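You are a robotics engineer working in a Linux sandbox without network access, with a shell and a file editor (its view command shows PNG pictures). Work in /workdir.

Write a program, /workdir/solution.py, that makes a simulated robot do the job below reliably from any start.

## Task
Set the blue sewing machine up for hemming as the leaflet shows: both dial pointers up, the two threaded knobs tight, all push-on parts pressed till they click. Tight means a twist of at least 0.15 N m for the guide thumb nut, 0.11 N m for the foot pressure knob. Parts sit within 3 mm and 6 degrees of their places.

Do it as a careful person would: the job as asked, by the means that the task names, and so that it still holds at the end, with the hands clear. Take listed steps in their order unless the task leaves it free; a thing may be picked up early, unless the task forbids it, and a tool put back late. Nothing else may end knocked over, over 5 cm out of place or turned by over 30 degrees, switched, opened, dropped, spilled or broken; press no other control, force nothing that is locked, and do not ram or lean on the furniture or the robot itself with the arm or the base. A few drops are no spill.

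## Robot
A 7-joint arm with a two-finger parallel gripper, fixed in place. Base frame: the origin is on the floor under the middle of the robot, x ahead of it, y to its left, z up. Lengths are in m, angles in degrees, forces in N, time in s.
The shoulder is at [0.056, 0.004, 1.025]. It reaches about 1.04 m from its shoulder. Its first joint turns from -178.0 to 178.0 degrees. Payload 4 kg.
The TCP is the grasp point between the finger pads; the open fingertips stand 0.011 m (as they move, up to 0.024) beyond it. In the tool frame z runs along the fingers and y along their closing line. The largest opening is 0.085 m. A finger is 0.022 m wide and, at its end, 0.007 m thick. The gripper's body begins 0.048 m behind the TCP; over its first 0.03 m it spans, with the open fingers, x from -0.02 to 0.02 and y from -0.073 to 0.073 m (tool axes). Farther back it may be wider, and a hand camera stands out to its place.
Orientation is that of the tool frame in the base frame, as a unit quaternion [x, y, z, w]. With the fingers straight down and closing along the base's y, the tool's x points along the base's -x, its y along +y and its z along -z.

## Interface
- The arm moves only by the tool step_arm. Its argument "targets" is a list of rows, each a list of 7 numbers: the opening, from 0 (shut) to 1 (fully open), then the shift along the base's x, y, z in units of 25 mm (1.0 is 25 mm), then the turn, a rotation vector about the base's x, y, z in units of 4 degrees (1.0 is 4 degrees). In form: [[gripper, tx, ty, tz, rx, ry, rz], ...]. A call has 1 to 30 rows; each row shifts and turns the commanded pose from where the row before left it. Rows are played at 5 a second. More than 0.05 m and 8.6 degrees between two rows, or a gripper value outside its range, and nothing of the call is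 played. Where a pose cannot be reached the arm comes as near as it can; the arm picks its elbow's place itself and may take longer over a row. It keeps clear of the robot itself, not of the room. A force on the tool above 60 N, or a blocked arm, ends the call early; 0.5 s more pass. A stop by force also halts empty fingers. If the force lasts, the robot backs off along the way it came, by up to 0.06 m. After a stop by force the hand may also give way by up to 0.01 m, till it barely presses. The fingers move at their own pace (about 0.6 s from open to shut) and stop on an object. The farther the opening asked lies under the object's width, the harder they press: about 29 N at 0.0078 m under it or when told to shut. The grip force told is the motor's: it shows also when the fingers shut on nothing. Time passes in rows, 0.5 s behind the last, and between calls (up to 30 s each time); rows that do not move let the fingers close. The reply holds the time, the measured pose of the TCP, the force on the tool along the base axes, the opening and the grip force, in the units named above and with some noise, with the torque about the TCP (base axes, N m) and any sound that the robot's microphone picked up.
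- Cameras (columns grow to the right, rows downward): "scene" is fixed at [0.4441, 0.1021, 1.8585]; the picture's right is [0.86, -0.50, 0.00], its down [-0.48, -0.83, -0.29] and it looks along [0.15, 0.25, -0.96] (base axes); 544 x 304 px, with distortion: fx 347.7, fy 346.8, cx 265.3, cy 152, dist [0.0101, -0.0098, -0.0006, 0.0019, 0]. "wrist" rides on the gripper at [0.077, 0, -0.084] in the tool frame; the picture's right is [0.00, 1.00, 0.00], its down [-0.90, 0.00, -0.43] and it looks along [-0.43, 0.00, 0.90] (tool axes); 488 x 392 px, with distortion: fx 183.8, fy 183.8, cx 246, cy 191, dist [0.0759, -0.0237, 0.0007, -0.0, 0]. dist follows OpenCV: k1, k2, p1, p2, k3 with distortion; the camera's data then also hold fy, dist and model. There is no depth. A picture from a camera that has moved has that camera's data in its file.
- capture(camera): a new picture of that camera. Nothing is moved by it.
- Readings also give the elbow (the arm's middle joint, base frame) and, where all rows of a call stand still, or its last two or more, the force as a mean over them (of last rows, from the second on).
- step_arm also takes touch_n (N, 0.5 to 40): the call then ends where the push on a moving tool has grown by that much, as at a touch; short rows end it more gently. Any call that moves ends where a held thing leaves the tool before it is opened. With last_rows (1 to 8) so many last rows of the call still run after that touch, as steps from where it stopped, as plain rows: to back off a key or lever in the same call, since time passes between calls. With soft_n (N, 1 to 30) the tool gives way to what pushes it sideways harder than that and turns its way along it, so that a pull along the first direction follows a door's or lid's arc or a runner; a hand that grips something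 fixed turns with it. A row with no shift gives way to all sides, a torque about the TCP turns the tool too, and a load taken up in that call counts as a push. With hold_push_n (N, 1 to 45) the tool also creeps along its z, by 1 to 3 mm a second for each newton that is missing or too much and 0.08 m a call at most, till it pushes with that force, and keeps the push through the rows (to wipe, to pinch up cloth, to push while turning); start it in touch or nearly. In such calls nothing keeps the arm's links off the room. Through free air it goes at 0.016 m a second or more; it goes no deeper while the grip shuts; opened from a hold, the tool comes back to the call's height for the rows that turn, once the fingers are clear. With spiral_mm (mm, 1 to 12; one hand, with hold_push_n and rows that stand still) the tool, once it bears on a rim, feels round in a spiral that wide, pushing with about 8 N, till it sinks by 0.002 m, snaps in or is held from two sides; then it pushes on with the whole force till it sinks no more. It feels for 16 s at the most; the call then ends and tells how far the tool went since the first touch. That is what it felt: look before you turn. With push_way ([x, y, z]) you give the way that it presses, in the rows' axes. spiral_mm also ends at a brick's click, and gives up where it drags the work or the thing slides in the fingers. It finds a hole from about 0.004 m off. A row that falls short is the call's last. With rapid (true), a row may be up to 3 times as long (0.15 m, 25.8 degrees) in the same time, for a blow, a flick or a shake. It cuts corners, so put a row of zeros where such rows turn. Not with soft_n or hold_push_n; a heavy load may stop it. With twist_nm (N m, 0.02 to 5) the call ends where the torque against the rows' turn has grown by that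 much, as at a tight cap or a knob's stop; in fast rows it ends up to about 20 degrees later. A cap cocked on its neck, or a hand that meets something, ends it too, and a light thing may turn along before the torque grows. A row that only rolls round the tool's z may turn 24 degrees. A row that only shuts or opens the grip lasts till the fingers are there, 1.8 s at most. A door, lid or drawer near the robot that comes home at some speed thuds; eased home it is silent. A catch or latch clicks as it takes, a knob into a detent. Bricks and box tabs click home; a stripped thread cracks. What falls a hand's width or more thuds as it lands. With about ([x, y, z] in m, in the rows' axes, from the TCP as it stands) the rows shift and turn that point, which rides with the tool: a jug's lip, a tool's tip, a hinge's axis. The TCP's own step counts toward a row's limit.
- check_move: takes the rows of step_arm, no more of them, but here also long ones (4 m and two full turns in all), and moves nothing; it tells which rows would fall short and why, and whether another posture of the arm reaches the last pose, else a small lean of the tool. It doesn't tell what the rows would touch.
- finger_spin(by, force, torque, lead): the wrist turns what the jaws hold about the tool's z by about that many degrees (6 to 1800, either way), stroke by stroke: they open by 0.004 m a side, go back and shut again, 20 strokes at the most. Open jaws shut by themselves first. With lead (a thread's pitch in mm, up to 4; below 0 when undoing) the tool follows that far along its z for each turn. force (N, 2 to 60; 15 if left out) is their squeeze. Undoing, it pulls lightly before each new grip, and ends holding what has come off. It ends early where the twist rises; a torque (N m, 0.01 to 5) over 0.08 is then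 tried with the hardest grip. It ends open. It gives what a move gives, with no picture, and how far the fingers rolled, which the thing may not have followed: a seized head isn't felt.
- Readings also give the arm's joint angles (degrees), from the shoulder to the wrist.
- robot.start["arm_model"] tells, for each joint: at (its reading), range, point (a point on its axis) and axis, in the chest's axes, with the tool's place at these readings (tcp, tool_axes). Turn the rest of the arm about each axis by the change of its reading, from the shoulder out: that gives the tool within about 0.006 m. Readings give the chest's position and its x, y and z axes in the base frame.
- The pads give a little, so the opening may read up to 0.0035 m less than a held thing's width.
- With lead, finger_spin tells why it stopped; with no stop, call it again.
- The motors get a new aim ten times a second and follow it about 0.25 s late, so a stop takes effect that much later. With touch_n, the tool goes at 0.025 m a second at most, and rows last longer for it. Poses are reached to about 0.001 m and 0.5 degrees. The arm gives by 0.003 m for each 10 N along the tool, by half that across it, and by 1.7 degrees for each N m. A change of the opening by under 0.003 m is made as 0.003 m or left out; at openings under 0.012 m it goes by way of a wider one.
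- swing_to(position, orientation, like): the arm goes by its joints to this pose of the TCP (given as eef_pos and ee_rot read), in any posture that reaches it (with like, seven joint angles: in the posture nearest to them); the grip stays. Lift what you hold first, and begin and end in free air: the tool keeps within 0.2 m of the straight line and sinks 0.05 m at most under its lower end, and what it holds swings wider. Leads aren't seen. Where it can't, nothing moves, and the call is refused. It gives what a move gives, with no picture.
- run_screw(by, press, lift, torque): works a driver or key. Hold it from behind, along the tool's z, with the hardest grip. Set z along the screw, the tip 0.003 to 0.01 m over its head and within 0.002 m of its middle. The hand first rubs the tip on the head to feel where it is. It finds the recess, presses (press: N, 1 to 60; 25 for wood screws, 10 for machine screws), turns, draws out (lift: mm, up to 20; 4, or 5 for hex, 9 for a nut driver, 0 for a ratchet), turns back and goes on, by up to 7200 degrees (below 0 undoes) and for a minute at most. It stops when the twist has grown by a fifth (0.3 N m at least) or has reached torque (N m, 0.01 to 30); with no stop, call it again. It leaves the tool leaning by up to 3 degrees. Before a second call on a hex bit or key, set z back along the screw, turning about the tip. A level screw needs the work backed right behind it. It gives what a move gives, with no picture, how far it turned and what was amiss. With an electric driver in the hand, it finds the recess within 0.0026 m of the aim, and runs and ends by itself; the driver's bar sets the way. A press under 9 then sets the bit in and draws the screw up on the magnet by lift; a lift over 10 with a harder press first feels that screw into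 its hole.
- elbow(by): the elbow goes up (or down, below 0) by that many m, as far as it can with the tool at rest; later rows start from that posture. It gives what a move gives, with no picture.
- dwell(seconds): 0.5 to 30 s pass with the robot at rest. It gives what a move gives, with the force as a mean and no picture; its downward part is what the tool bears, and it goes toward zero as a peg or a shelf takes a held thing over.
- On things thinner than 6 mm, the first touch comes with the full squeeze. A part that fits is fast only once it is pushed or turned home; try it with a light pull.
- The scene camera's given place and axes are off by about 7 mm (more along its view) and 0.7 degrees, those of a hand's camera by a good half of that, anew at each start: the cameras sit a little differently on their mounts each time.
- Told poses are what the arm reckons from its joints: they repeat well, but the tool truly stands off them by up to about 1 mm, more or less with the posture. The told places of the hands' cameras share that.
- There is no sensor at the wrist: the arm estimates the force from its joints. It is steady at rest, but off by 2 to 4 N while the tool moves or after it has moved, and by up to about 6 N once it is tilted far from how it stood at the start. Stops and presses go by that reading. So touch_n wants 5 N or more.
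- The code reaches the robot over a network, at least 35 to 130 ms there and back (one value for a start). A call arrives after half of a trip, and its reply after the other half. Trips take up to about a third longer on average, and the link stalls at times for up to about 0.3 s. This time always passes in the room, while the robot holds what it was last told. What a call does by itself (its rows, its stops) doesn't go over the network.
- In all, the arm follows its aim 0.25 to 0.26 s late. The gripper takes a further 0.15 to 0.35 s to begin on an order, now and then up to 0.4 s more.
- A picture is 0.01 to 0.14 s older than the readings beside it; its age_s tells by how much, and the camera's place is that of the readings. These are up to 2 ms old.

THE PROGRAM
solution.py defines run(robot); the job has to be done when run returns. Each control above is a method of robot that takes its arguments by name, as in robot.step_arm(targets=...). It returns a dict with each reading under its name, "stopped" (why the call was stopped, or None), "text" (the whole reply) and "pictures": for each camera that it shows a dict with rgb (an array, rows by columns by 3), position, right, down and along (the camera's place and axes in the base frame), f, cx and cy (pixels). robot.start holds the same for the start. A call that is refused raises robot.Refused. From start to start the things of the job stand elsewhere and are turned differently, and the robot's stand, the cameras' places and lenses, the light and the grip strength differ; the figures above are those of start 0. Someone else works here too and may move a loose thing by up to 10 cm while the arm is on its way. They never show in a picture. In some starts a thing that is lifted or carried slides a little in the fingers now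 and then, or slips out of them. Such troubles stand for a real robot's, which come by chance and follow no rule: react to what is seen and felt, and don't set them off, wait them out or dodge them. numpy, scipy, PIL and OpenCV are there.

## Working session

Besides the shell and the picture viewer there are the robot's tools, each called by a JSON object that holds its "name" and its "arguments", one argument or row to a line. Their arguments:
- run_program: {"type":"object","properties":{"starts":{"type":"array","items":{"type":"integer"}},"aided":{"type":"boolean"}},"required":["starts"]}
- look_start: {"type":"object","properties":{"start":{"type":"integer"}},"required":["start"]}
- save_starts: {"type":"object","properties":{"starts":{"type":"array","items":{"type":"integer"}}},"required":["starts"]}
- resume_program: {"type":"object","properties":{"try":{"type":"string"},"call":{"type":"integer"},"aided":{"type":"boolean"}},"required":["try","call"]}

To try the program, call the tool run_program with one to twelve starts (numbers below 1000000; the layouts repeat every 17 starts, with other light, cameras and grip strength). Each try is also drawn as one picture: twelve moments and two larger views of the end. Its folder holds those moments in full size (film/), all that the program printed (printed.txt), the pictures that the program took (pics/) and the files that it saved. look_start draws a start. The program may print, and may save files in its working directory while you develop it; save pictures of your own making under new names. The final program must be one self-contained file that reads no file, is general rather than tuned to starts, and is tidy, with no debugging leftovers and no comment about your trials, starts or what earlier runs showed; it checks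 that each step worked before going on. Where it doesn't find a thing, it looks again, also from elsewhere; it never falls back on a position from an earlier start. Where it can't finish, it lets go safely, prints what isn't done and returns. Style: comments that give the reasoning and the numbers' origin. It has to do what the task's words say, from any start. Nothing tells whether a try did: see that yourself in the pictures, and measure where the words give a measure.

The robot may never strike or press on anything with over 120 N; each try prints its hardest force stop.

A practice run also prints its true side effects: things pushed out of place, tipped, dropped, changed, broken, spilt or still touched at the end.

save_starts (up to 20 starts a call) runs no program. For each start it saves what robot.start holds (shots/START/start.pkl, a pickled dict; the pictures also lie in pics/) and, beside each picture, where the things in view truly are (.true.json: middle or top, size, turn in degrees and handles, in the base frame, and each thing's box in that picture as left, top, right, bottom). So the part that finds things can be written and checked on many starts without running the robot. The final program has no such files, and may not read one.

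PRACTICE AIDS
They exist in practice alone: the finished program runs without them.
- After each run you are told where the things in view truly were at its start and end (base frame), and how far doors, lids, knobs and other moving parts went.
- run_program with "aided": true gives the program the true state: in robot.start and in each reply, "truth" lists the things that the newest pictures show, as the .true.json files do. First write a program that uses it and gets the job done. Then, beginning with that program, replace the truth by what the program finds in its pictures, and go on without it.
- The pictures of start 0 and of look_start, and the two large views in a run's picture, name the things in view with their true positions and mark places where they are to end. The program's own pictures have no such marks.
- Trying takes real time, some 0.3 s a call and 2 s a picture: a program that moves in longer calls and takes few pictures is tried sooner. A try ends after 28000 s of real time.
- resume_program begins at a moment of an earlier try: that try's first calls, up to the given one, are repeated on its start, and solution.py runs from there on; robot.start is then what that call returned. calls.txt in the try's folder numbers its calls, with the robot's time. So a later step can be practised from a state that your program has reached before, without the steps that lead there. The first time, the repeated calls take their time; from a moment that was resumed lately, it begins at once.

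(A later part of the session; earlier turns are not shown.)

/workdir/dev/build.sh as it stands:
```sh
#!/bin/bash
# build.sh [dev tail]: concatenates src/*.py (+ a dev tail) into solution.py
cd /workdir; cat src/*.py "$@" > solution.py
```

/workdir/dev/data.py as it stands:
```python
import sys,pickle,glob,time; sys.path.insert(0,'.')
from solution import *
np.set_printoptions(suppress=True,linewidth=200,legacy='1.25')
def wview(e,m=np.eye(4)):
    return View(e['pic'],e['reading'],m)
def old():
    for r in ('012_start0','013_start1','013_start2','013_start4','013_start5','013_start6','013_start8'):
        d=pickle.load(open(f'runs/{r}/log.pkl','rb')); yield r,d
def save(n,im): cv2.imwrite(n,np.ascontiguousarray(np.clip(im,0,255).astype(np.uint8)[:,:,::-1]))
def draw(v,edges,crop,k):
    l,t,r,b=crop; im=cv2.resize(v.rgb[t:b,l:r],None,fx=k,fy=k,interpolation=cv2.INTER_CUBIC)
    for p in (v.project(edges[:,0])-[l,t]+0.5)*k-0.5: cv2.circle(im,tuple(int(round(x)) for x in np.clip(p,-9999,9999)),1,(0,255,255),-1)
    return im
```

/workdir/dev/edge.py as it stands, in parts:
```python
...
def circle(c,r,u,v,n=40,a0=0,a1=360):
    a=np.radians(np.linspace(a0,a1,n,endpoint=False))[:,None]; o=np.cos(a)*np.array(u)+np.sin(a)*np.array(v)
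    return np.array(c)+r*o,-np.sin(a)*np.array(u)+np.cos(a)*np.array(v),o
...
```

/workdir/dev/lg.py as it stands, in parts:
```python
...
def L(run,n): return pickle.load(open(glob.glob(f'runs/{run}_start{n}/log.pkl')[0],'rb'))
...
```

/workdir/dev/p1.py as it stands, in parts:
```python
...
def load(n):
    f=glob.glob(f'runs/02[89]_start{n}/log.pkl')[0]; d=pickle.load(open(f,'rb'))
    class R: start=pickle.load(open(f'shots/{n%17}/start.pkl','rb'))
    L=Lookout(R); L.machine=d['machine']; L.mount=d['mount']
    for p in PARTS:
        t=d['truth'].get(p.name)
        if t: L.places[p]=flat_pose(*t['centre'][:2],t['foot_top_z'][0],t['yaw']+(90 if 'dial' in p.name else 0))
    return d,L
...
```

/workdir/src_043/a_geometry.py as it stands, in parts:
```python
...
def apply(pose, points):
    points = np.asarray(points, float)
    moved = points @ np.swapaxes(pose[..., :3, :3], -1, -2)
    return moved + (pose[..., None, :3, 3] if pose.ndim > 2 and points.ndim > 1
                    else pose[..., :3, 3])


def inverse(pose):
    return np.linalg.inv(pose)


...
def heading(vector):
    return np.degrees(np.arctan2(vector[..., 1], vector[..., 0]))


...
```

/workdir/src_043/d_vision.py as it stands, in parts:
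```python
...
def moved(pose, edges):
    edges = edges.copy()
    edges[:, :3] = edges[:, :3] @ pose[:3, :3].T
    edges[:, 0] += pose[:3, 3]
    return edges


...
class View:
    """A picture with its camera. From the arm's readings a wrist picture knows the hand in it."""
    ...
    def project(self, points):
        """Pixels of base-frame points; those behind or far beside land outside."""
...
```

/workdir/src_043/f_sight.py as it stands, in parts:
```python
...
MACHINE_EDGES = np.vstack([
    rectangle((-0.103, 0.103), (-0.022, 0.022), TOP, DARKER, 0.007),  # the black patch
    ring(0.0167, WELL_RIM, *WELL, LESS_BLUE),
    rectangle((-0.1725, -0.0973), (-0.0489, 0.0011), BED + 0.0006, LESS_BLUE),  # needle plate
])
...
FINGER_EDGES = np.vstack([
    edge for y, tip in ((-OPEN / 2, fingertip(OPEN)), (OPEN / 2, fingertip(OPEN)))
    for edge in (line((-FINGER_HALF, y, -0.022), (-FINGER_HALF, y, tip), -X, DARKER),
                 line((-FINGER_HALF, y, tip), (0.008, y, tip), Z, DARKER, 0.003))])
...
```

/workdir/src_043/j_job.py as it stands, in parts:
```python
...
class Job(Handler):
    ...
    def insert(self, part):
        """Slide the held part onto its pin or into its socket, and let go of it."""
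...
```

{"name": "run_program", "arguments": {
  "starts": [92,93,94,95,96,97,98,99],
  "aided": true
}}

```text
start 92: the program ran to its end; ended at 617 s after 438 calls; force stops 0; side effects: none; picture: runs/044_start92/film.png
truly, at the start (base frame, m): bobbin case middle [0.484, 0.52, 0.747], turned 119.0 degrees; wound bobbin middle [0.162, 0.487, 0.746], turned 167.0 degrees; hem guide middle [0.203, 0.309, 0.748], turned 153.0 degrees; top cover middle [0.406, 0.183, 0.746], turned -45.0 degrees; spool felt middle [0.309, 0.464, 0.754], turned -38.0 degrees; hemming thread spool middle [0.71, 0.284, 0.768], turned 80.0 degrees; bare steel bobbin middle [0.493, 0.019, 0.746], turned -33.0 degrees; bobbin cover middle [0.257, 0.505, 0.758], turned -38.0 degrees; guide thumb nut middle [0.165, 0.565, 0.745], turned 51.0 degrees; stitch dial middle [0.63, 0.393, 0.749], turned 70.0 degrees; length dial middle [0.673, 0.202, 0.749], turned 150.0 degrees; small handwheel middle [0.532, 0.075, 0.751], turned 38.0 degrees; foot pressure knob middle [0.61, 0.023, 0.749], turned -5.0 degrees; thread guide post middle [0.293, 0.559, 0.766], turned -38.0 degrees; tension wheel middle [0.608, 0.156, 0.747], turned 153.0 degrees; spool pin middle [0.348, 0.516, 0.791], turned -38.0 degrees
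truly, at the end (base frame, m): 
232 ACCEPT thread guide post [-418 -234    8] t90 s0.52 truth (array([-419, -234,    9]), 90)
232 SKEW thread guide post 45 12 56
267 TROUBLE thread guide post it slipped out of the fingers
328 ACCEPT thread guide post [-388 -199    8] t90 s0.53 truth (array([-388, -199,    9]), 90)
328 SKEW thread guide post -60 12 66
352 TROUBLE thread guide post the fingers did not get hold of it
409 ACCEPT thread guide post [-456 -132    8] t90 s0.53 truth (array([-455, -131,    9]), 90)
480 ACCEPT wound bobbin [-386 -194    6] t0 s0.82 truth (array([-386, -194,    7]), 180)
480 SKEW wound bobbin -15 18 30
517 LAID [-370. -185.    6.]
549 ACCEPT wound bobbin [-370 -185    6] t0 s0.87 truth None
549 SKEW wound bobbin 30 18 30
584 LAID [-370. -185.    6.]
617 ACCEPT wound bobbin [-370 -185    6] t0 s0.90 truth None

start 93: the program ran to its end; ended at 788 s after 492 calls; force stops 0; side effects: none; picture: runs/044_start93/film.png
truly, at the start (base frame, m): bobbin case middle [0.381, -0.681, 0.747], turned 180.0 degrees; wound bobbin middle [0.462, -0.387, 0.746], turned 131.0 degrees; hem guide middle [0.63, -0.437, 0.748], turned 10.0 degrees; top cover middle [0.245, -0.32, 0.746], turned -180.0 degrees; spool felt middle [0.465, -0.472, 0.754], turned -174.0 degrees; hemming thread spool middle [-0.017, -0.566, 0.768], turned -101.0 degrees; bare steel bobbin middle [0.037, -0.281, 0.746], turned -10.0 degrees; bobbin cover middle [0.53, -0.465, 0.758], turned -174.0 degrees; guide thumb nut middle [0.472, -0.24, 0.745], turned -114.0 degrees; stitch dial middle [0.066, -0.469, 0.749], turned -95.0 degrees; length dial middle [0.095, -0.657, 0.749], turned 30.0 degrees; small handwheel middle [-0.01, -0.49, 0.751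], turned -103.0 degrees; foot pressure knob middle [0.038, -0.374, 0.749], turned -53.0 degrees; thread guide post middle [0.542, -0.529, 0.766], turned -174.0 degrees; tension wheel middle [0.26, -0.379, 0.747], turned -38.0 degrees; spool pin middle [0.473, -0.537, 0.791], turned -174.0 degrees
truly, at the end (base frame, m): bobbin case middle [0.381, -0.681, 0.747], turned 180.0 degrees; wound bobbin middle [0.462, -0.387, 0.746], turned 131.0 degrees; hem guide middle [0.63, -0.437, 0.748], turned 10.0 degrees; top cover middle [0.245, -0.32, 0.746], turned -180.0 degrees; spool felt middle [0.465, -0.472, 0.754], turned -174.0 degrees; hemming thread spool middle [-0.017, -0.566, 0.768], turned -101.0 degrees; bare steel bobbin middle [0.43, -0.3, 0.75], turned -89.0 degrees; bobbin cover middle [0.53, -0.465, 0.758], turned -174.0 degrees; guide thumb nut middle [0.472, -0.24, 0.745], turned -114.0 degrees; stitch dial middle [0.066, -0.469, 0.749], turned -95.0 degrees; length dial middle [0.095, -0.657, 0.749], turned 30.0 degrees; small handwheel middle [-0.01, -0.49, 0.751], turned -103.0 degrees; foot pressure knob middle [0.038, -0.374, 0.749], turned -53.0 degrees; thread guide post middle [0.542, -0.529, 0.766], turned -174.0 degrees; tension wheel middle [0.26, -0.379, 0.747], turned -38.0 degrees; spool pin middle [0.595, -0.3, 0.746], turned 71.0 degrees
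239 ACCEPT spool pin [-364 -250    9] t96 s0.66 truth (array([-364, -251,    6]), 95)
239 SKEW spool pin 45 12 54
292 LAID [-383. -235.    6.]
336 ACCEPT spool pin [-386 -235    9] t95 s0.66 truth (array([-387, -235,    6]), 95)
336 SKEW spool pin -60 0 []
565 ACCEPT bare steel bobbin [-218 -239   10] t90 s0.34 truth (array([-218, -239,   10]), 90)
565 SKEW bare steel bobbin -15 12 30
605 LAID [-220. -235.   10.]
768 ACCEPT bare steel bobbin [-223 -241   10] t90 s0.19 truth (array([-222, -235,   10]), 90)
768 SKEW bare steel bobbin 30 12 31
787 TROUBLE bare steel bobbin it has shifted

start 94: the program ran to its end; ended at 657 s after 438 calls; force stops 0; side effects: none; picture: runs/044_start94/film.png
truly, at the start (base frame, m): bobbin case middle [0.741, 0.134, 0.747], turned 91.0 degrees; wound bobbin middle [0.467, 0.485, 0.746], turned -142.0 degrees; hem guide middle [0.396, 0.387, 0.748], turned -65.0 degrees; top cover middle [0.426, 0.208, 0.746], turned -94.0 degrees; spool felt middle [0.547, 0.424, 0.754], turned -96.0 degrees; hemming thread spool middle [0.412, 0.045, 0.768], turned 12.0 degrees; bare steel bobbin middle [0.669, -0.02, 0.746], turned 42.0 degrees; bobbin cover middle [0.554, 0.49, 0.758], turned -96.0 degrees; guide thumb nut middle [0.35, 0.487, 0.745], turned 101.0 degrees; stitch dial middle [0.333, 0.225, 0.749], turned -5.0 degrees; length dial middle [0.398, -0.049, 0.749], turned 168.0 degrees; small handwheel middle [0.592, -0.029, 0.751], turned 11.0 degrees; foot pressure knob middle [0.336, -0.022, 0.749], turned 171.0 degrees; thread guide post middle [0.619, 0.487, 0.766], turned -96.0 degrees; tension wheel middle [0.465, -0.111, 0.747], turned -144.0 degrees; spool pin middle [0.611, 0.418, 0.791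], turned -96.0 degrees
truly, at the end (base frame, m): bobbin case middle [0.741, 0.134, 0.747], turned 91.0 degrees; wound bobbin middle [0.467, 0.485, 0.746], turned -142.0 degrees; hem guide middle [0.396, 0.387, 0.748], turned -65.0 degrees; top cover middle [0.426, 0.208, 0.746], turned -94.0 degrees; spool felt middle [0.547, 0.424, 0.754], turned -96.0 degrees; hemming thread spool middle [0.401, 0.579, 0.756], turned 74.0 degrees; bare steel bobbin middle [0.669, -0.02, 0.746], turned 42.0 degrees; bobbin cover middle [0.554, 0.49, 0.758], turned -96.0 degrees; guide thumb nut middle [0.35, 0.487, 0.745], turned 101.0 degrees; stitch dial middle [0.333, 0.225, 0.749], turned -5.0 degrees; length dial middle [0.398, -0.049, 0.749], turned 168.0 degrees; small handwheel middle [0.592, -0.029, 0.751], turned 11.0 degrees; foot pressure knob middle [0.675, -0.097, 0.749], turned 160.0 degrees; thread guide post middle [0.619, 0.487, 0.766], turned -96.0 degrees; tension wheel middle [0.465, -0.111, 0.747], turned -144.0 degrees; spool pin middle [0.611, 0.418, 0.791], turned -96.0 degrees
220 ACCEPT hemming thread spool [-421 -184   15] t90 s0.72 truth (array([-420, -184,   17]), 90)
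220 SKEW hemming thread spool 45 12 69
250 TROUBLE hemming thread spool the fingers did not get hold of it
320 ACCEPT hemming thread spool [-421 -184   15] t90 s0.69 truth (array([-420, -184,   17]), 90)
320 SKEW hemming thread spool -60 12 72
338 TROUBLE hemming thread spool the fingers did not get hold of it
392 ACCEPT hemming thread spool [-421 -184   15] t90 s0.69 truth (array([-421, -184,   17]), 90)
434 TROUBLE foot pressure knob it slipped out of the fingers
492 ACCEPT foot pressure knob [304  48   9] t0 s0.62 truth (array([304,  49,  10]), 0)
492 SKEW foot pressure knob -15 18 35
538 LAID [255.  90.   9.]
574 ACCEPT foot pressure knob [255  91   9] t0 s0.69 truth (array([255,  91,  10]), 0)
574 SKEW foot pressure knob 30 18 35
620 LAID [255.  90.   9.]
657 ACCEPT foot pressure knob [255  91   9] t0 s0.68 truth (array([255,  90,  10]), 0)

start 95: the program ran to its end; ended at 690 s after 501 calls; force stops 0; side effects: none; picture: runs/044_start95/film.png
truly, at the start (base frame, m): bobbin case middle [0.088, 0.564, 0.747], turned 23.0 degrees; wound bobbin middle [0.23, 0.834, 0.746], turned -99.0 degrees; hem guide middle [0.058, 0.742, 0.748], turned -74.0 degrees; top cover middle [0.264, 0.419, 0.746], turned -27.0 degrees; spool felt middle [0.199, 0.603, 0.754], turned -28.0 degrees; hemming thread spool middle [0.508, 0.606, 0.768], turned 4.0 degrees; bare steel bobbin middle [0.593, 0.442, 0.746], turned 121.0 degrees; bobbin cover middle [0.141, 0.634, 0.758], turned -28.0 degrees; guide thumb nut middle [0.125, 0.515, 0.745], turned -48.0 degrees; stitch dial middle [0.527, 0.388, 0.751], turned 138.0 degrees; length dial middle [0.44, 0.209, 0.749], turned -92.0 degrees; small handwheel middle [0.629, 0.378, 0.751], turned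 -67.0 degrees; foot pressure knob middle [0.424, 0.321, 0.749], turned -126.0 degrees; thread guide post middle [0.167, 0.694, 0.766], turned -28.0 degrees; tension wheel middle [0.601, 0.543, 0.747], turned -64.0 degrees; spool pin middle [0.229, 0.661, 0.791], turned -28.0 degrees
truly, at the end (base frame, m): bobbin case middle [0.088, 0.564, 0.747], turned 23.0 degrees; wound bobbin middle [0.544, 0.258, 0.75], turned 161.0 degrees; hem guide middle [0.058, 0.742, 0.748], turned -74.0 degrees; top cover middle [0.264, 0.419, 0.746], turned -27.0 degrees; spool felt middle [0.199, 0.603, 0.754], turned -28.0 degrees; hemming thread spool middle [0.508, 0.606, 0.768], turned 4.0 degrees; bare steel bobbin middle [0.593, 0.442, 0.746], turned 121.0 degrees; bobbin cover middle [0.141, 0.634, 0.758], turned -28.0 degrees; guide thumb nut middle [0.125, 0.515, 0.745], turned -48.0 degrees; stitch dial middle [0.527, 0.388, 0.751], turned 138.0 degrees; length dial middle [0.44, 0.209, 0.749], turned -92.0 degrees; small handwheel middle [0.629, 0.378, 0.751], turned -67.0 degrees; foot pressure knob middle [0.424, 0.321, 0.749], turned -126.0 degrees; thread guide post middle [0.535, 0.275, 0.748], turned -97.0 degrees; tension wheel middle [0.601, 0.543, 0.747], turned -64.0 degrees; spool pin middle [0.229, 0.661, 0.791], turned -28.0 degrees
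224 ACCEPT thread guide post [ 253 -111    8] t90 s0.44 truth (array([ 254, -110,    8]), 89)
224 SKEW thread guide post 45 12 56
254 LAID [ 246. -119.    8.]
301 ACCEPT thread guide post [ 246 -116   10] t88 s0.41 truth (array([ 247, -118,    8]), 90)
301 SKEW thread guide post -60 12 66
319 TROUBLE thread guide post the fingers met something above it
463 ACCEPT thread guide post [-753 -135   39] t16 s0.33 truth (array([ 247, -118,    8]), 90)
544 ACCEPT wound bobbin [ 259 -139    6] t0 s0.89 truth (array([ 259, -139,    6]), 180)
544 SKEW wound bobbin -15 18 30
564 TROUBLE wound bobbin the fingers met something above it
611 ACCEPT wound bobbin [ 259 -139    6] t0 s0.85 truth (array([ 259, -139,    6]), 180)
611 SKEW wound bobbin 30 18 30
638 LAID [ 255. -110.    6.]
690 ACCEPT wound bobbin [ 260 -118   10] t90 s0.56 truth (array([ 260, -118,   10]), 90)

start 96: the program ran to its end; ended at 454 s after 305 calls; force stops 0; side effects: none; picture: runs/044_start96/film.png
truly, at the start (base frame, m): bobbin case middle [0.502, 0.185, 0.747], turned 24.0 degrees; wound bobbin middle [0.542, 0.479, 0.746], turned -17.0 degrees; hem guide middle [0.239, 0.44, 0.748], turned 74.0 degrees; top cover middle [0.448, 0.119, 0.746], turned -41.0 degrees; spool felt middle [0.419, 0.448, 0.754], turned -46.0 degrees; hemming thread spool middle [0.708, 0.406, 0.768], turned 116.0 degrees; bare steel bobbin middle [0.803, 0.08, 0.746], turned -129.0 degrees; bobbin cover middle [0.373, 0.496, 0.758], turned -46.0 degrees; guide thumb nut middle [0.152, 0.362, 0.745], turned -32.0 degrees; stitch dial middle [0.698, -0.006, 0.749], turned -147.0 degrees; length dial middle [0.647, -0.067, 0.749], turned -76.0 degrees; small handwheel middle [0.676, 0.102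, 0.751], turned -47.0 degrees; foot pressure knob middle [0.568, 0.104, 0.749], turned 47.0 degrees; thread guide post middle [0.416, 0.544, 0.766], turned -46.0 degrees; tension wheel middle [0.56, 0.008, 0.747], turned 48.0 degrees; spool pin middle [0.465, 0.494, 0.791], turned -46.0 degrees
truly, at the end (base frame, m): bobbin case middle [0.502, 0.185, 0.747], turned 24.0 degrees; wound bobbin middle [0.542, 0.479, 0.746], turned -17.0 degrees; hem guide middle [0.239, 0.44, 0.748], turned 74.0 degrees; top cover middle [0.448, 0.119, 0.746], turned -41.0 degrees; spool felt middle [0.419, 0.448, 0.754], turned -46.0 degrees; hemming thread spool middle [0.709, 0.406, 0.768], turned 116.0 degrees; bare steel bobbin middle [0.334, 0.381, 0.746], turned 66.0 degrees; bobbin cover middle [0.373, 0.496, 0.758], turned -46.0 degrees; guide thumb nut middle [0.152, 0.362, 0.745], turned -32.0 degrees; stitch dial middle [0.698, -0.006, 0.749], turned -147.0 degrees; length dial middle [0.647, -0.067, 0.749], turned -76.0 degrees; small handwheel middle [0.676, 0.102, 0.751], turned -47.0 degrees; foot pressure knob middle [0.568, 0.104, 0.749], turned 47.0 degrees; thread guide post middle [0.416, 0.544, 0.766], turned -46.0 degrees; tension wheel middle [0.56, 0.008, 0.747], turned 48.0 degrees; spool pin middle [0.465, 0.494, 0.791], turned -46.0 degrees
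119 TROUBLE hemming thread spool no tip pick
119 SKEW hemming thread spool 45 11 42
151 TROUBLE hemming thread spool it has shifted
151 SKEW hemming thread spool -60 14 42
165 TROUBLE hemming thread spool the fingers met something above it
244 ACCEPT hemming thread spool [-27 156  28] t0 s0.78 truth (array([-21, 150,  29]), 0)
262 TROUBLE bare steel bobbin it was not where it had been seen
328 ACCEPT bare steel bobbin [269 -10   6] t0 s0.62 truth (array([276, -14,   7]), 0)
328 SKEW bare steel bobbin -15 18 30
342 TROUBLE bare steel bobbin it has shifted
342 SKEW bare steel bobbin 30 18 30
381 LAID [-270. -135.    6.]
454 ACCEPT bare steel bobbin [-276 -130    6] t0 s0.70 truth (array([-269, -133,    7]), 0)

start 97: the program ran to its end; ended at 532 s after 333 calls; force stops 0; side effects: none; picture: runs/044_start97/film.png
truly, at the start (base frame, m): bobbin case middle [0.512, 0.524, 0.747], turned -163.0 degrees; wound bobbin middle [0.386, 0.307, 0.746], turned 92.0 degrees; hem guide middle [0.349, 0.405, 0.748], turned 92.0 degrees; top cover middle [0.348, 0.114, 0.746], turned -99.0 degrees; spool felt middle [0.574, 0.354, 0.754], turned -91.0 degrees; hemming thread spool middle [0.639, 0.176, 0.768], turned 81.0 degrees; bare steel bobbin middle [0.434, -0.144, 0.746], turned -4.0 degrees; bobbin cover middle [0.576, 0.42, 0.758], turned -91.0 degrees; guide thumb nut middle [0.468, 0.342, 0.745], turned 85.0 degrees; stitch dial middle [0.717, -0.101, 0.749], turned 57.0 degrees; length dial middle [0.346, -0.157, 0.749], turned 55.0 degrees; small handwheel middle [0.53, -0.081, 0.751], turned -56.0 degrees; foot pressure knob middle [0.338, 0.263, 0.749], turned -175.0 degrees; thread guide post middle [0.641, 0.424, 0.766], turned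 -91.0 degrees; tension wheel middle [0.408, -0.071, 0.747], turned 113.0 degrees; spool pin middle [0.639, 0.354, 0.791], turned -91.0 degrees
truly, at the end (base frame, m): bobbin case middle [0.512, 0.524, 0.747], turned -163.0 degrees; wound bobbin middle [0.3, 0.528, 0.746], turned 33.0 degrees; hem guide middle [0.349, 0.405, 0.748], turned 92.0 degrees; top cover middle [0.348, 0.114, 0.746], turned -99.0 degrees; spool felt middle [0.574, 0.354, 0.754], turned -91.0 degrees; hemming thread spool middle [0.639, 0.176, 0.768], turned 81.0 degrees; bare steel bobbin middle [0.434, -0.144, 0.746], turned -4.0 degrees; bobbin cover middle [0.576, 0.42, 0.758], turned -91.0 degrees; guide thumb nut middle [0.468, 0.342, 0.745], turned 85.0 degrees; stitch dial middle [0.717, -0.101, 0.749], turned 57.0 degrees; length dial middle [0.346, -0.157, 0.749], turned 55.0 degrees; small handwheel middle [0.53, -0.081, 0.751], turned -56.0 degrees; foot pressure knob middle [0.338, 0.263, 0.749], turned -175.0 degrees; thread guide post middle [0.641, 0.424, 0.766], turned -91.0 degrees; tension wheel middle [0.408, -0.071, 0.747], turned 113.0 degrees; spool pin middle [0.491, 0.388, 0.746], turned -53.0 degrees
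199 TROUBLE spool pin it slipped out of the fingers
226 ACCEPT spool pin [-291  -40    9] t96 s0.67 truth (array([-291,  -42,    6]), 95)
226 SKEW spool pin 45 9 54
257 TROUBLE spool pin the fingers did not get hold of it
306 ACCEPT spool pin [-280  -43    9] t96 s0.70 truth (array([-280,  -44,    6]), 95)
306 SKEW spool pin -60 0 []
388 ACCEPT wound bobbin [-430 -253    6] t0 s0.84 truth (array([-430, -253,    6]), 180)
388 SKEW wound bobbin -15 18 30
421 LAID [-420. -235.    6.]
458 ACCEPT wound bobbin [-421 -235    6] t0 s0.90 truth (array([-420, -235,    6]), 180)
458 SKEW wound bobbin 30 18 30
495 LAID [-420. -235.    6.]
532 ACCEPT wound bobbin [-420 -235    6] t0 s0.88 truth (array([-420, -234,    6]), 180)

start 98: the program ran to its end; ended at 669 s after 487 calls; force stops 0; side effects: none; picture: runs/044_start98/film.png
truly, at the start (base frame, m): bobbin case middle [0.395, 0.575, 0.747], turned 60.0 degrees; wound bobbin middle [0.436, 0.152, 0.746], turned 113.0 degrees; hem guide middle [0.213, 0.35, 0.748], turned 88.0 degrees; top cover middle [0.42, 0.078, 0.746], turned -48.0 degrees; spool felt middle [0.408, 0.331, 0.754], turned -45.0 degrees; hemming thread spool middle [0.609, -0.088, 0.768], turned -65.0 degrees; bare steel bobbin middle [0.647, -0.162, 0.746], turned 175.0 degrees; bobbin cover middle [0.362, 0.378, 0.758], turned -45.0 degrees; guide thumb nut middle [0.585, 0.485, 0.745], turned 74.0 degrees; stitch dial middle [0.669, -0.056, 0.749], turned -118.0 degrees; length dial middle [0.713, 0.013, 0.749], turned -155.0 degrees; small handwheel middle [0.774, 0.21, 0.751], turned -15.0 degrees; foot pressure knob middle [0.632, 0.358, 0.749], turned -21.0 degrees; thread guide post middle [0.405, 0.427, 0.766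], turned -45.0 degrees; tension wheel middle [0.557, 0.035, 0.747], turned -15.0 degrees; spool pin middle [0.454, 0.378, 0.791], turned -45.0 degrees
truly, at the end (base frame, m): bobbin case middle [0.395, 0.575, 0.747], turned 60.0 degrees; wound bobbin middle [0.564, -0.068, 0.75], turned 61.0 degrees; hem guide middle [0.259, 0.28, 0.748], turned 108.0 degrees; top cover middle [0.42, 0.078, 0.746], turned -48.0 degrees; spool felt middle [0.408, 0.331, 0.754], turned -45.0 degrees; hemming thread spool middle [0.276, 0.454, 0.756], turned 61.0 degrees; bare steel bobbin middle [0.647, -0.162, 0.746], turned 175.0 degrees; bobbin cover middle [0.362, 0.378, 0.758], turned -45.0 degrees; guide thumb nut middle [0.585, 0.485, 0.745], turned 74.0 degrees; stitch dial middle [0.669, -0.056, 0.749], turned -118.0 degrees; length dial middle [0.713, 0.013, 0.749], turned -155.0 degrees; small handwheel middle [0.774, 0.21, 0.751], turned -15.0 degrees; foot pressure knob middle [0.632, 0.358, 0.749], turned -21.0 degrees; tension wheel middle [0.557, 0.035, 0.747], turned -15.0 degrees; spool pin middle [0.454, 0.378, 0.791], turned -45.0 degrees; spool cap middle [0.779, 0.103, 0.747], turned 48.0 degrees
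233 ACCEPT hemming thread spool [-421  -59   15] t90 s0.61 truth (array([-421,  -59,   16]), 90)
233 SKEW hemming thread spool 45 12 69
258 TROUBLE hemming thread spool the fingers did not get hold of it
318 ACCEPT hemming thread spool [-419  -67   15] t90 s0.70 truth (array([-418,  -68,   16]), 90)
318 SKEW hemming thread spool -60 12 72
342 TROUBLE hemming thread spool the fingers did not get hold of it
402 ACCEPT hemming thread spool [-418  -69   15] t90 s0.65 truth (array([-418,  -69,   16]), 90)
497 ACCEPT wound bobbin [ 158 -235   10] t90 s0.51 truth (array([ 158, -235,   10]), 90)
497 SKEW wound bobbin -15 12 31
545 LAID [ 155. -235.   10.]
594 ACCEPT wound bobbin [ 154 -238   10] t90 s0.56 truth (array([ 154, -238,   10]), 90)
594 SKEW wound bobbin 30 12 32
622 LAID [ 155. -235.   10.]
668 ACCEPT wound bobbin [ 155 -235   10] t90 s0.55 truth (array([ 155, -235,   10]), 90)

start 99: the program ran to its end; ended at 597 s after 376 calls; force stops 0; side effects: none; picture: runs/044_start99/film.png
truly, at the start (base frame, m): bobbin case middle [0.321, -0.377, 0.747], turned -8.0 degrees; wound bobbin middle [0.31, -0.306, 0.746], turned 146.0 degrees; hem guide middle [0.26, -0.179, 0.748], turned -2.0 degrees; top cover middle [0.249, -0.342, 0.746], turned -88.0 degrees; spool felt middle [0.336, -0.072, 0.754], turned -92.0 degrees; hemming thread spool middle [0.585, -0.551, 0.768], turned 54.0 degrees; bare steel bobbin middle [0.288, -0.617, 0.746], turned -103.0 degrees; bobbin cover middle [0.338, -0.006, 0.758], turned -92.0 degrees; guide thumb nut middle [0.338, -0.179, 0.745], turned -174.0 degrees; stitch dial middle [0.642, -0.328, 0.749], turned 85.0 degrees; length dial middle [0.37, -0.489, 0.749], turned 112.0 degrees; small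 handwheel middle [0.282, -0.547, 0.751], turned -86.0 degrees; foot pressure knob middle [0.576, -0.439, 0.749], turned -135.0 degrees; thread guide post middle [0.403, -0.003, 0.766], turned -92.0 degrees; tension wheel middle [0.5, -0.5, 0.747], turned -165.0 degrees; spool pin middle [0.401, -0.073, 0.791], turned -92.0 degrees
truly, at the end (base frame, m): bobbin case middle [0.321, -0.377, 0.747], turned -8.0 degrees; wound bobbin middle [0.574, -0.073, 0.746], turned 69.0 degrees; hem guide middle [0.26, -0.179, 0.748], turned -2.0 degrees; top cover middle [0.249, -0.342, 0.746], turned -88.0 degrees; spool felt middle [0.336, -0.072, 0.754], turned -92.0 degrees; hemming thread spool middle [0.585, -0.551, 0.768], turned 54.0 degrees; bare steel bobbin middle [0.288, -0.617, 0.746], turned -103.0 degrees; bobbin cover middle [0.338, -0.006, 0.758], turned -92.0 degrees; guide thumb nut middle [0.338, -0.179, 0.745], turned -174.0 degrees; stitch dial middle [0.642, -0.328, 0.749], turned 85.0 degrees; length dial middle [0.37, -0.489, 0.749], turned 112.0 degrees; small handwheel middle [0.282, -0.547, 0.751], turned -86.0 degrees; foot pressure knob middle [0.576, -0.439, 0.749], turned -135.0 degrees; thread guide post middle [0.403, -0.003, 0.766], turned -92.0 degrees; tension wheel middle [0.5, -0.5, 0.747], turned -165.0 degrees; spool pin middle [0.561, 0.096, 0.746], turned 30.0 degrees
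236 ACCEPT spool pin [-429   91    9] t96 s0.74 truth (array([-429,   90,    6]), 95)
236 SKEW spool pin 45 12 54
268 TROUBLE spool pin the fingers did not get hold of it
306 ACCEPT spool pin [-438   77    9] t96 s0.75 truth (array([-438,   76,    6]), 95)
306 SKEW spool pin -60 0 []
397 ACCEPT wound bobbin [-288   86    6] t0 s0.90 truth (array([-287,   86,    6]), 180)
397 SKEW wound bobbin -15 18 30
456 LAID [-270.   90.    6.]
495 ACCEPT wound bobbin [-270   91    6] t0 s0.92 truth (array([-270,   90,    6]), 180)
495 SKEW wound bobbin 30 18 30
557 LAID [-270.   90.    6.]
597 ACCEPT wound bobbin [-270   90    6] t0 s0.93 truth (array([-269,   89,    6]), 180)
```

```bash
cd /workdir; export OMP_NUM_THREADS=1 OPENBLAS_NUM_THREADS=1; dev/build.sh; cat > /tmp/a.py <<'E'
import sys; sys.path.insert(0,'dev')
from lg import *
for r,n in (('044',96),('043',79),('044',92)):
    d=L(r,n); Mi=inverse(d['machine']); print(r,n,d['machine'][:3,3].round(4),round(heading(d['machine'][:3,0]),2),(d['mount'][:3,3]*1e3).round(1),Rotation.from_matrix(d['mount'][:3,:3]).as_rotvec(degrees=True).round(2))
    print([ (round(e['reading']['time_s']),tuple((apply(Mi,e['pic']['position'])*1e3).round().astype(int).tolist())) for e in d['log'] if e['tag']=='s'][:16])
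    print([l for l in d['lines'] if float(l.split()[0])<120][:10])
E
python3 /tmp/a.py; for a in "94 spool" "98 spool" "97 pin" "99 pin" "93 pin" "92 post" "95 post"; do set -- $a; echo $a; python3 dev/lg.py 044 $1 $2 'pick$' | grep -v "touch=1[0-9]" | tail -11 | cut -c1-170; done
```

```text
044 96 [0.6179 0.2852 0.7391] -44.99 [-0.2 -3.9 -3.4] [-0.08 -0.14  0.03]
[(12, (-86, -114, 573)), (18, (-28, -42, 390)), (25, (-159, -202, 271)), (32, (-379, -201, 270)), (37, (-579, -102, 271)), (42, (-398, -1, 270)), (46, (-299, 128, 270)), (52, (-99, 118, 390)), (61, (81, 117, 390)), (67, (271, 117, 270)), (73, (242, -43, 270)), (78, (261, -223, 271)), (82, (51, -212, 270)), (89, (51, -102, 270)), (110, (-119, -121, 351)), (119, (-149, -61, 270))]
['119 TROUBLE hemming thread spool no tip pick', '119 SKEW hemming thread spool 45 11 42']
043 79 [0.62   0.2773 0.7396] -45.03 [-0.3  3.8  2.7] [ 0.18  0.34 -0.23]
[(12, (-602, -304, 572)), (21, (-362, -125, 572)), (29, (-30, -39, 389)), (36, (-160, -201, 269)), (44, (-379, -201, 269)), (48, (-579, -102, 269)), (54, (-399, -1, 269)), (59, (-300, 130, 269)), (67, (-100, 120, 390)), (76, (80, 120, 390)), (81, (269, 122, 270)), (86, (240, -38, 269)), (92, (260, -219, 269)), (98, (51, -209, 269)), (106, (51, -99, 269)), (128, (-120, -119, 348))]
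['2 REFUSED swing_to it found no way there; nothing moved', '4 REFUSED swing_to it found no way there; nothing moved', '6 REFUSED swing_to it found no way there; nothing moved']
044 92 [0.5139 0.3131 0.7392] -44.98 [-1.6 -2.1 -5.6] [-0.07  0.22  0.61]
[(12, (-114, -46, 572)), (18, (-28, -38, 390)), (24, (-159, -198, 270)), (31, (-378, -198, 269)), (37, (-579, -100, 270)), (42, (-399, 0, 270)), (48, (-299, 131, 269)), (52, (-100, 122, 390)), (59, (81, 123, 390)), (65, (270, 123, 271)), (72, (241, -36, 270)), (75, (261, -216, 270)), (80, (51, -207, 270)), (87, (51, -98, 270)), (109, (-119, -117, 350)), (117, (-150, -57, 270))]
['26 REFUSED swing_to it found no way there; nothing moved']
94 spool
98 spool
97 pin
161 pick st1  [-218.2  -59.3  179.5] F [0 1 2] Tz0.00 g16.9 
   pic16 (array([-245.9,  104.3,   51.4]), -1, 0)
185 pick st3 touch=8 [-250.9  101.3   51.1] F [0 2 3] Tz-0.17 g16.6 
186 pick st1  [-250.9  101.3   51.1] F [0 2 2] Tz-0.17 g6.5 
189 pick st3 touch=21.120897306865448 [-251.4  101.6  105.4] F [ 0  0 -1] Tz-0.08 g6.5 
239 pick st1  [-218.6  -59.1  179.4] F [1 1 0] Tz-0.10 g54.0 
   pic21 (array([-291.2,  -41.6,    6.4]), -3, 95)
256 pick st3 touch=8 [-288.6  -28.7   27.2] F [-2 -1  0] Tz0.12 g54.0 
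257 pick st1  [-288.5  -28.7   27.4] F [-2 -1  0] Tz0.11 g17.6 
99 pin
160 pick st1  [-218.6  -60.2  179. ] F [-1 -1  1] Tz0.03 g16.1 
   pic16 (array([-269.3,  -84. ,   50.8]), -2, 0)
178 pick st4 touch=8 [-275.4  -84.1   50.9] F [-1 -1  0] Tz0.14 g16.1 
179 pick st1  [-275.4  -84.2   50.9] F [-1 -1  0] Tz0.13 g6.5 
244 pick st1  [-219.   -59.6  179.6] F [-2  0  0] Tz0.08 g53.9 
   pic21 (array([-429.4,   89.9,    5.8]), 52, 95)
266 pick st4 touch=8 [-415.7   90.7   26.1] F [-1 -1  1] Tz0.14 g53.9 
268 pick st1  [-415.4   91.    26.5] F [-1 -2  3] Tz0.11 g17.7 
93 pin
150 pick st1  [-219.   -59.9  179.3] F [1 0 3] Tz0.30 g16.6 
   pic16 (array([-264.5,    2.2,   51.1]), 6, 0)
178 pick st4 touch=8 [-269.1   -3.2   50.5] F [ 1 -1  2] Tz0.27 g16.6 
179 pick st1  [-269.3   -3.2   50.7] F [ 1 -1  2] Tz0.28 g6.3 
182 pick st3 touch=20.418677324489565 [-269.    -3.7  106. ] F [0 0 0] Tz0.17 g6.3 
248 pick st1  [-218.8  -60.1  178.9] F [1 0 1] Tz0.17 g54.0 
   pic21 (array([-363.7, -250.7,    6.1]), 162, 95)
275 pick st3 touch=8 [-355.4 -240.5   25.4] F [ 1 -1  4] Tz0.27 g54.0 
277 pick st1  [-355.3 -240.5   25.3] F [ 1 -1  4] Tz0.26 g6.3 
278 pick st2 touch=22.33012701892219 [-355.5 -240.5   56.8] F [2 0 0] Tz0.16 g6.3 
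92 post
154 pick st3 touch=8 [-336.2   16.4   56.3] F [-2  3  1] Tz-0.06 g25.2 
156 pick st1  [-336.3   16.7   56.7] F [-2  3  1] Tz-0.08 g15.5 
158 pick st3 touch=21.44093010681705 [-336.    16.8  111.5] F [-2  1  1] Tz-0.14 g15.5 
235 pick st1  [-368.2 -343.8   87.1] F [0 0 0] Tz-0.03 g56.5 
   pic25 (array([-419.2, -233.9,    8.8]), -60, 90)
256 pick st4 touch=8 [-428.8 -240.5   25.9] F [ 0 -1 -1] Tz-0.04 g56.5 
257 pick st1  [-428.7 -240.    25.9] F [ 1 -1 -1] Tz-0.07 g15.5 
331 pick st1  [-338.2 -307.6   87.8] F [ 3  1 -1] Tz0.04 g65.9 
   pic34 (array([-455.2, -131.4,    8.8]), 56, 90)
351 pick st4 touch=8 [-375.4 -203.3   25.9] F [ 0  1 -1] Tz0.04 g65.9 
352 pick st1  [-375.6 -203.3   26.2] F [ 0  1 -1] Tz0.01 g0.0 
95 post
130 pick st1  [-220.7  -57.6  180.1] F [ 0 -2  2] Tz0.18 g25.2 
   pic16 (array([-314.9,  -76.5,   26.1]), 17, 0)
154 pick st4 touch=8 [-319.   -81.    56.5] F [0 0 0] Tz0.03 g25.2 
155 pick st1  [-319.   -81.    56.6] F [0 0 0] Tz0.05 g15.6 
227 pick st1  [ 303.1 -204.1   77.2] F [-1 -2 -2] Tz-0.11 g56.4 
   pic25 (array([ 253.6, -110.3,    8.1]), -118, 89)
240 pick st3 touch=8 [ 263.7 -118.2   26.5] F [-2  0 -1] Tz0.11 g56.4 
242 pick st1  [ 264.  -117.7   26.7] F [-2  1  0] Tz0.05 g16.4 
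304 pick st1  [ 297.8 -210.6   77.1] F [-2 -1 -1] Tz-0.06 g65.3 
   pic34 (array([ 247.3, -118.1,    8.1]), -53, 90)
319 pick st4 touch=8 [ 266.1 -120.1   30.9] F [-1 -3  3] Tz-0.34 g65.7 stop 4: touch
```

```bash
cd /workdir; export OMP_NUM_THREADS=1 OPENBLAS_NUM_THREADS=1; cat > /tmp/a.py <<'E'
import sys; sys.path.insert(0,'dev')
from lg import *
R=[]
for f in sorted(sum((glob.glob(f'runs/{r}_start*/log.pkl') for r in ('028','032','034','035','039','040','043','044')),[])):
    d=pickle.load(open(f,'rb'))
    if d.get('machine') is None: continue
    R.append(np.r_[int(f.split('start')[1][:-8]),d['mount'][:3,3]*1e3,Rotation.from_matrix(d['mount'][:3,:3]).as_rotvec(degrees=True)])
R=np.array(R); print(len(R),R[:,1:].std(0).round(2),np.abs(R[:,1:]).max(0).round(2)); print(R[np.argsort(-np.abs(R[:,1:3]).max(1))[:8]].round(1))
d=L('044',96); V=[View(e['pic'],e['reading'],d['mount']) for e in d['log'][:16]]
ims=[]
for v in (V[0],V[1],V[13],V[15]):
    im=cv2.resize(v.rgb.astype(np.uint8),None,fx=2,fy=2,interpolation=cv2.INTER_CUBIC)
    for E in (moved(v.tool,FINGER_EDGES),moved(d['machine'],MACHINE_EDGES)):
        for p in v.project(E[:,0]): cv2.circle(im,tuple(np.round(p*2+.5).astype(int)),1,(255,0,0),-1)
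    ims.append(im)
cv2.imwrite('v/a.png',np.vstack([np.hstack(ims[:2]),np.hstack(ims[2:])])[:,:,::-1])
E
python3 /tmp/a.py
```

```text
85 [2.14 2.05 4.14 0.27 0.27 0.23] [6.45 6.4  9.92 0.94 0.6  0.61]
[[77.  -6.4 -2.   1.  -0.2  0.3  0.2]
 [21.   3.2  6.4 -2.4  0.1  0.  -0. ]
 [21.   3.3  6.3 -2.3  0.1 -0.  -0. ]
 [45.   3.2  5.8 -2.  -0.5 -0.1  0.3]
 [55.  -1.3  5.8  1.9 -0.4  0.2  0.3]
 [33.  -4.8  3.6 -5.1 -0.3  0.3 -0.3]
 [38.  -4.4  3.   5.9  0.1  0.2  0. ]
 [39.   2.2  4.   5.6  0.2 -0.3 -0.1]]
```

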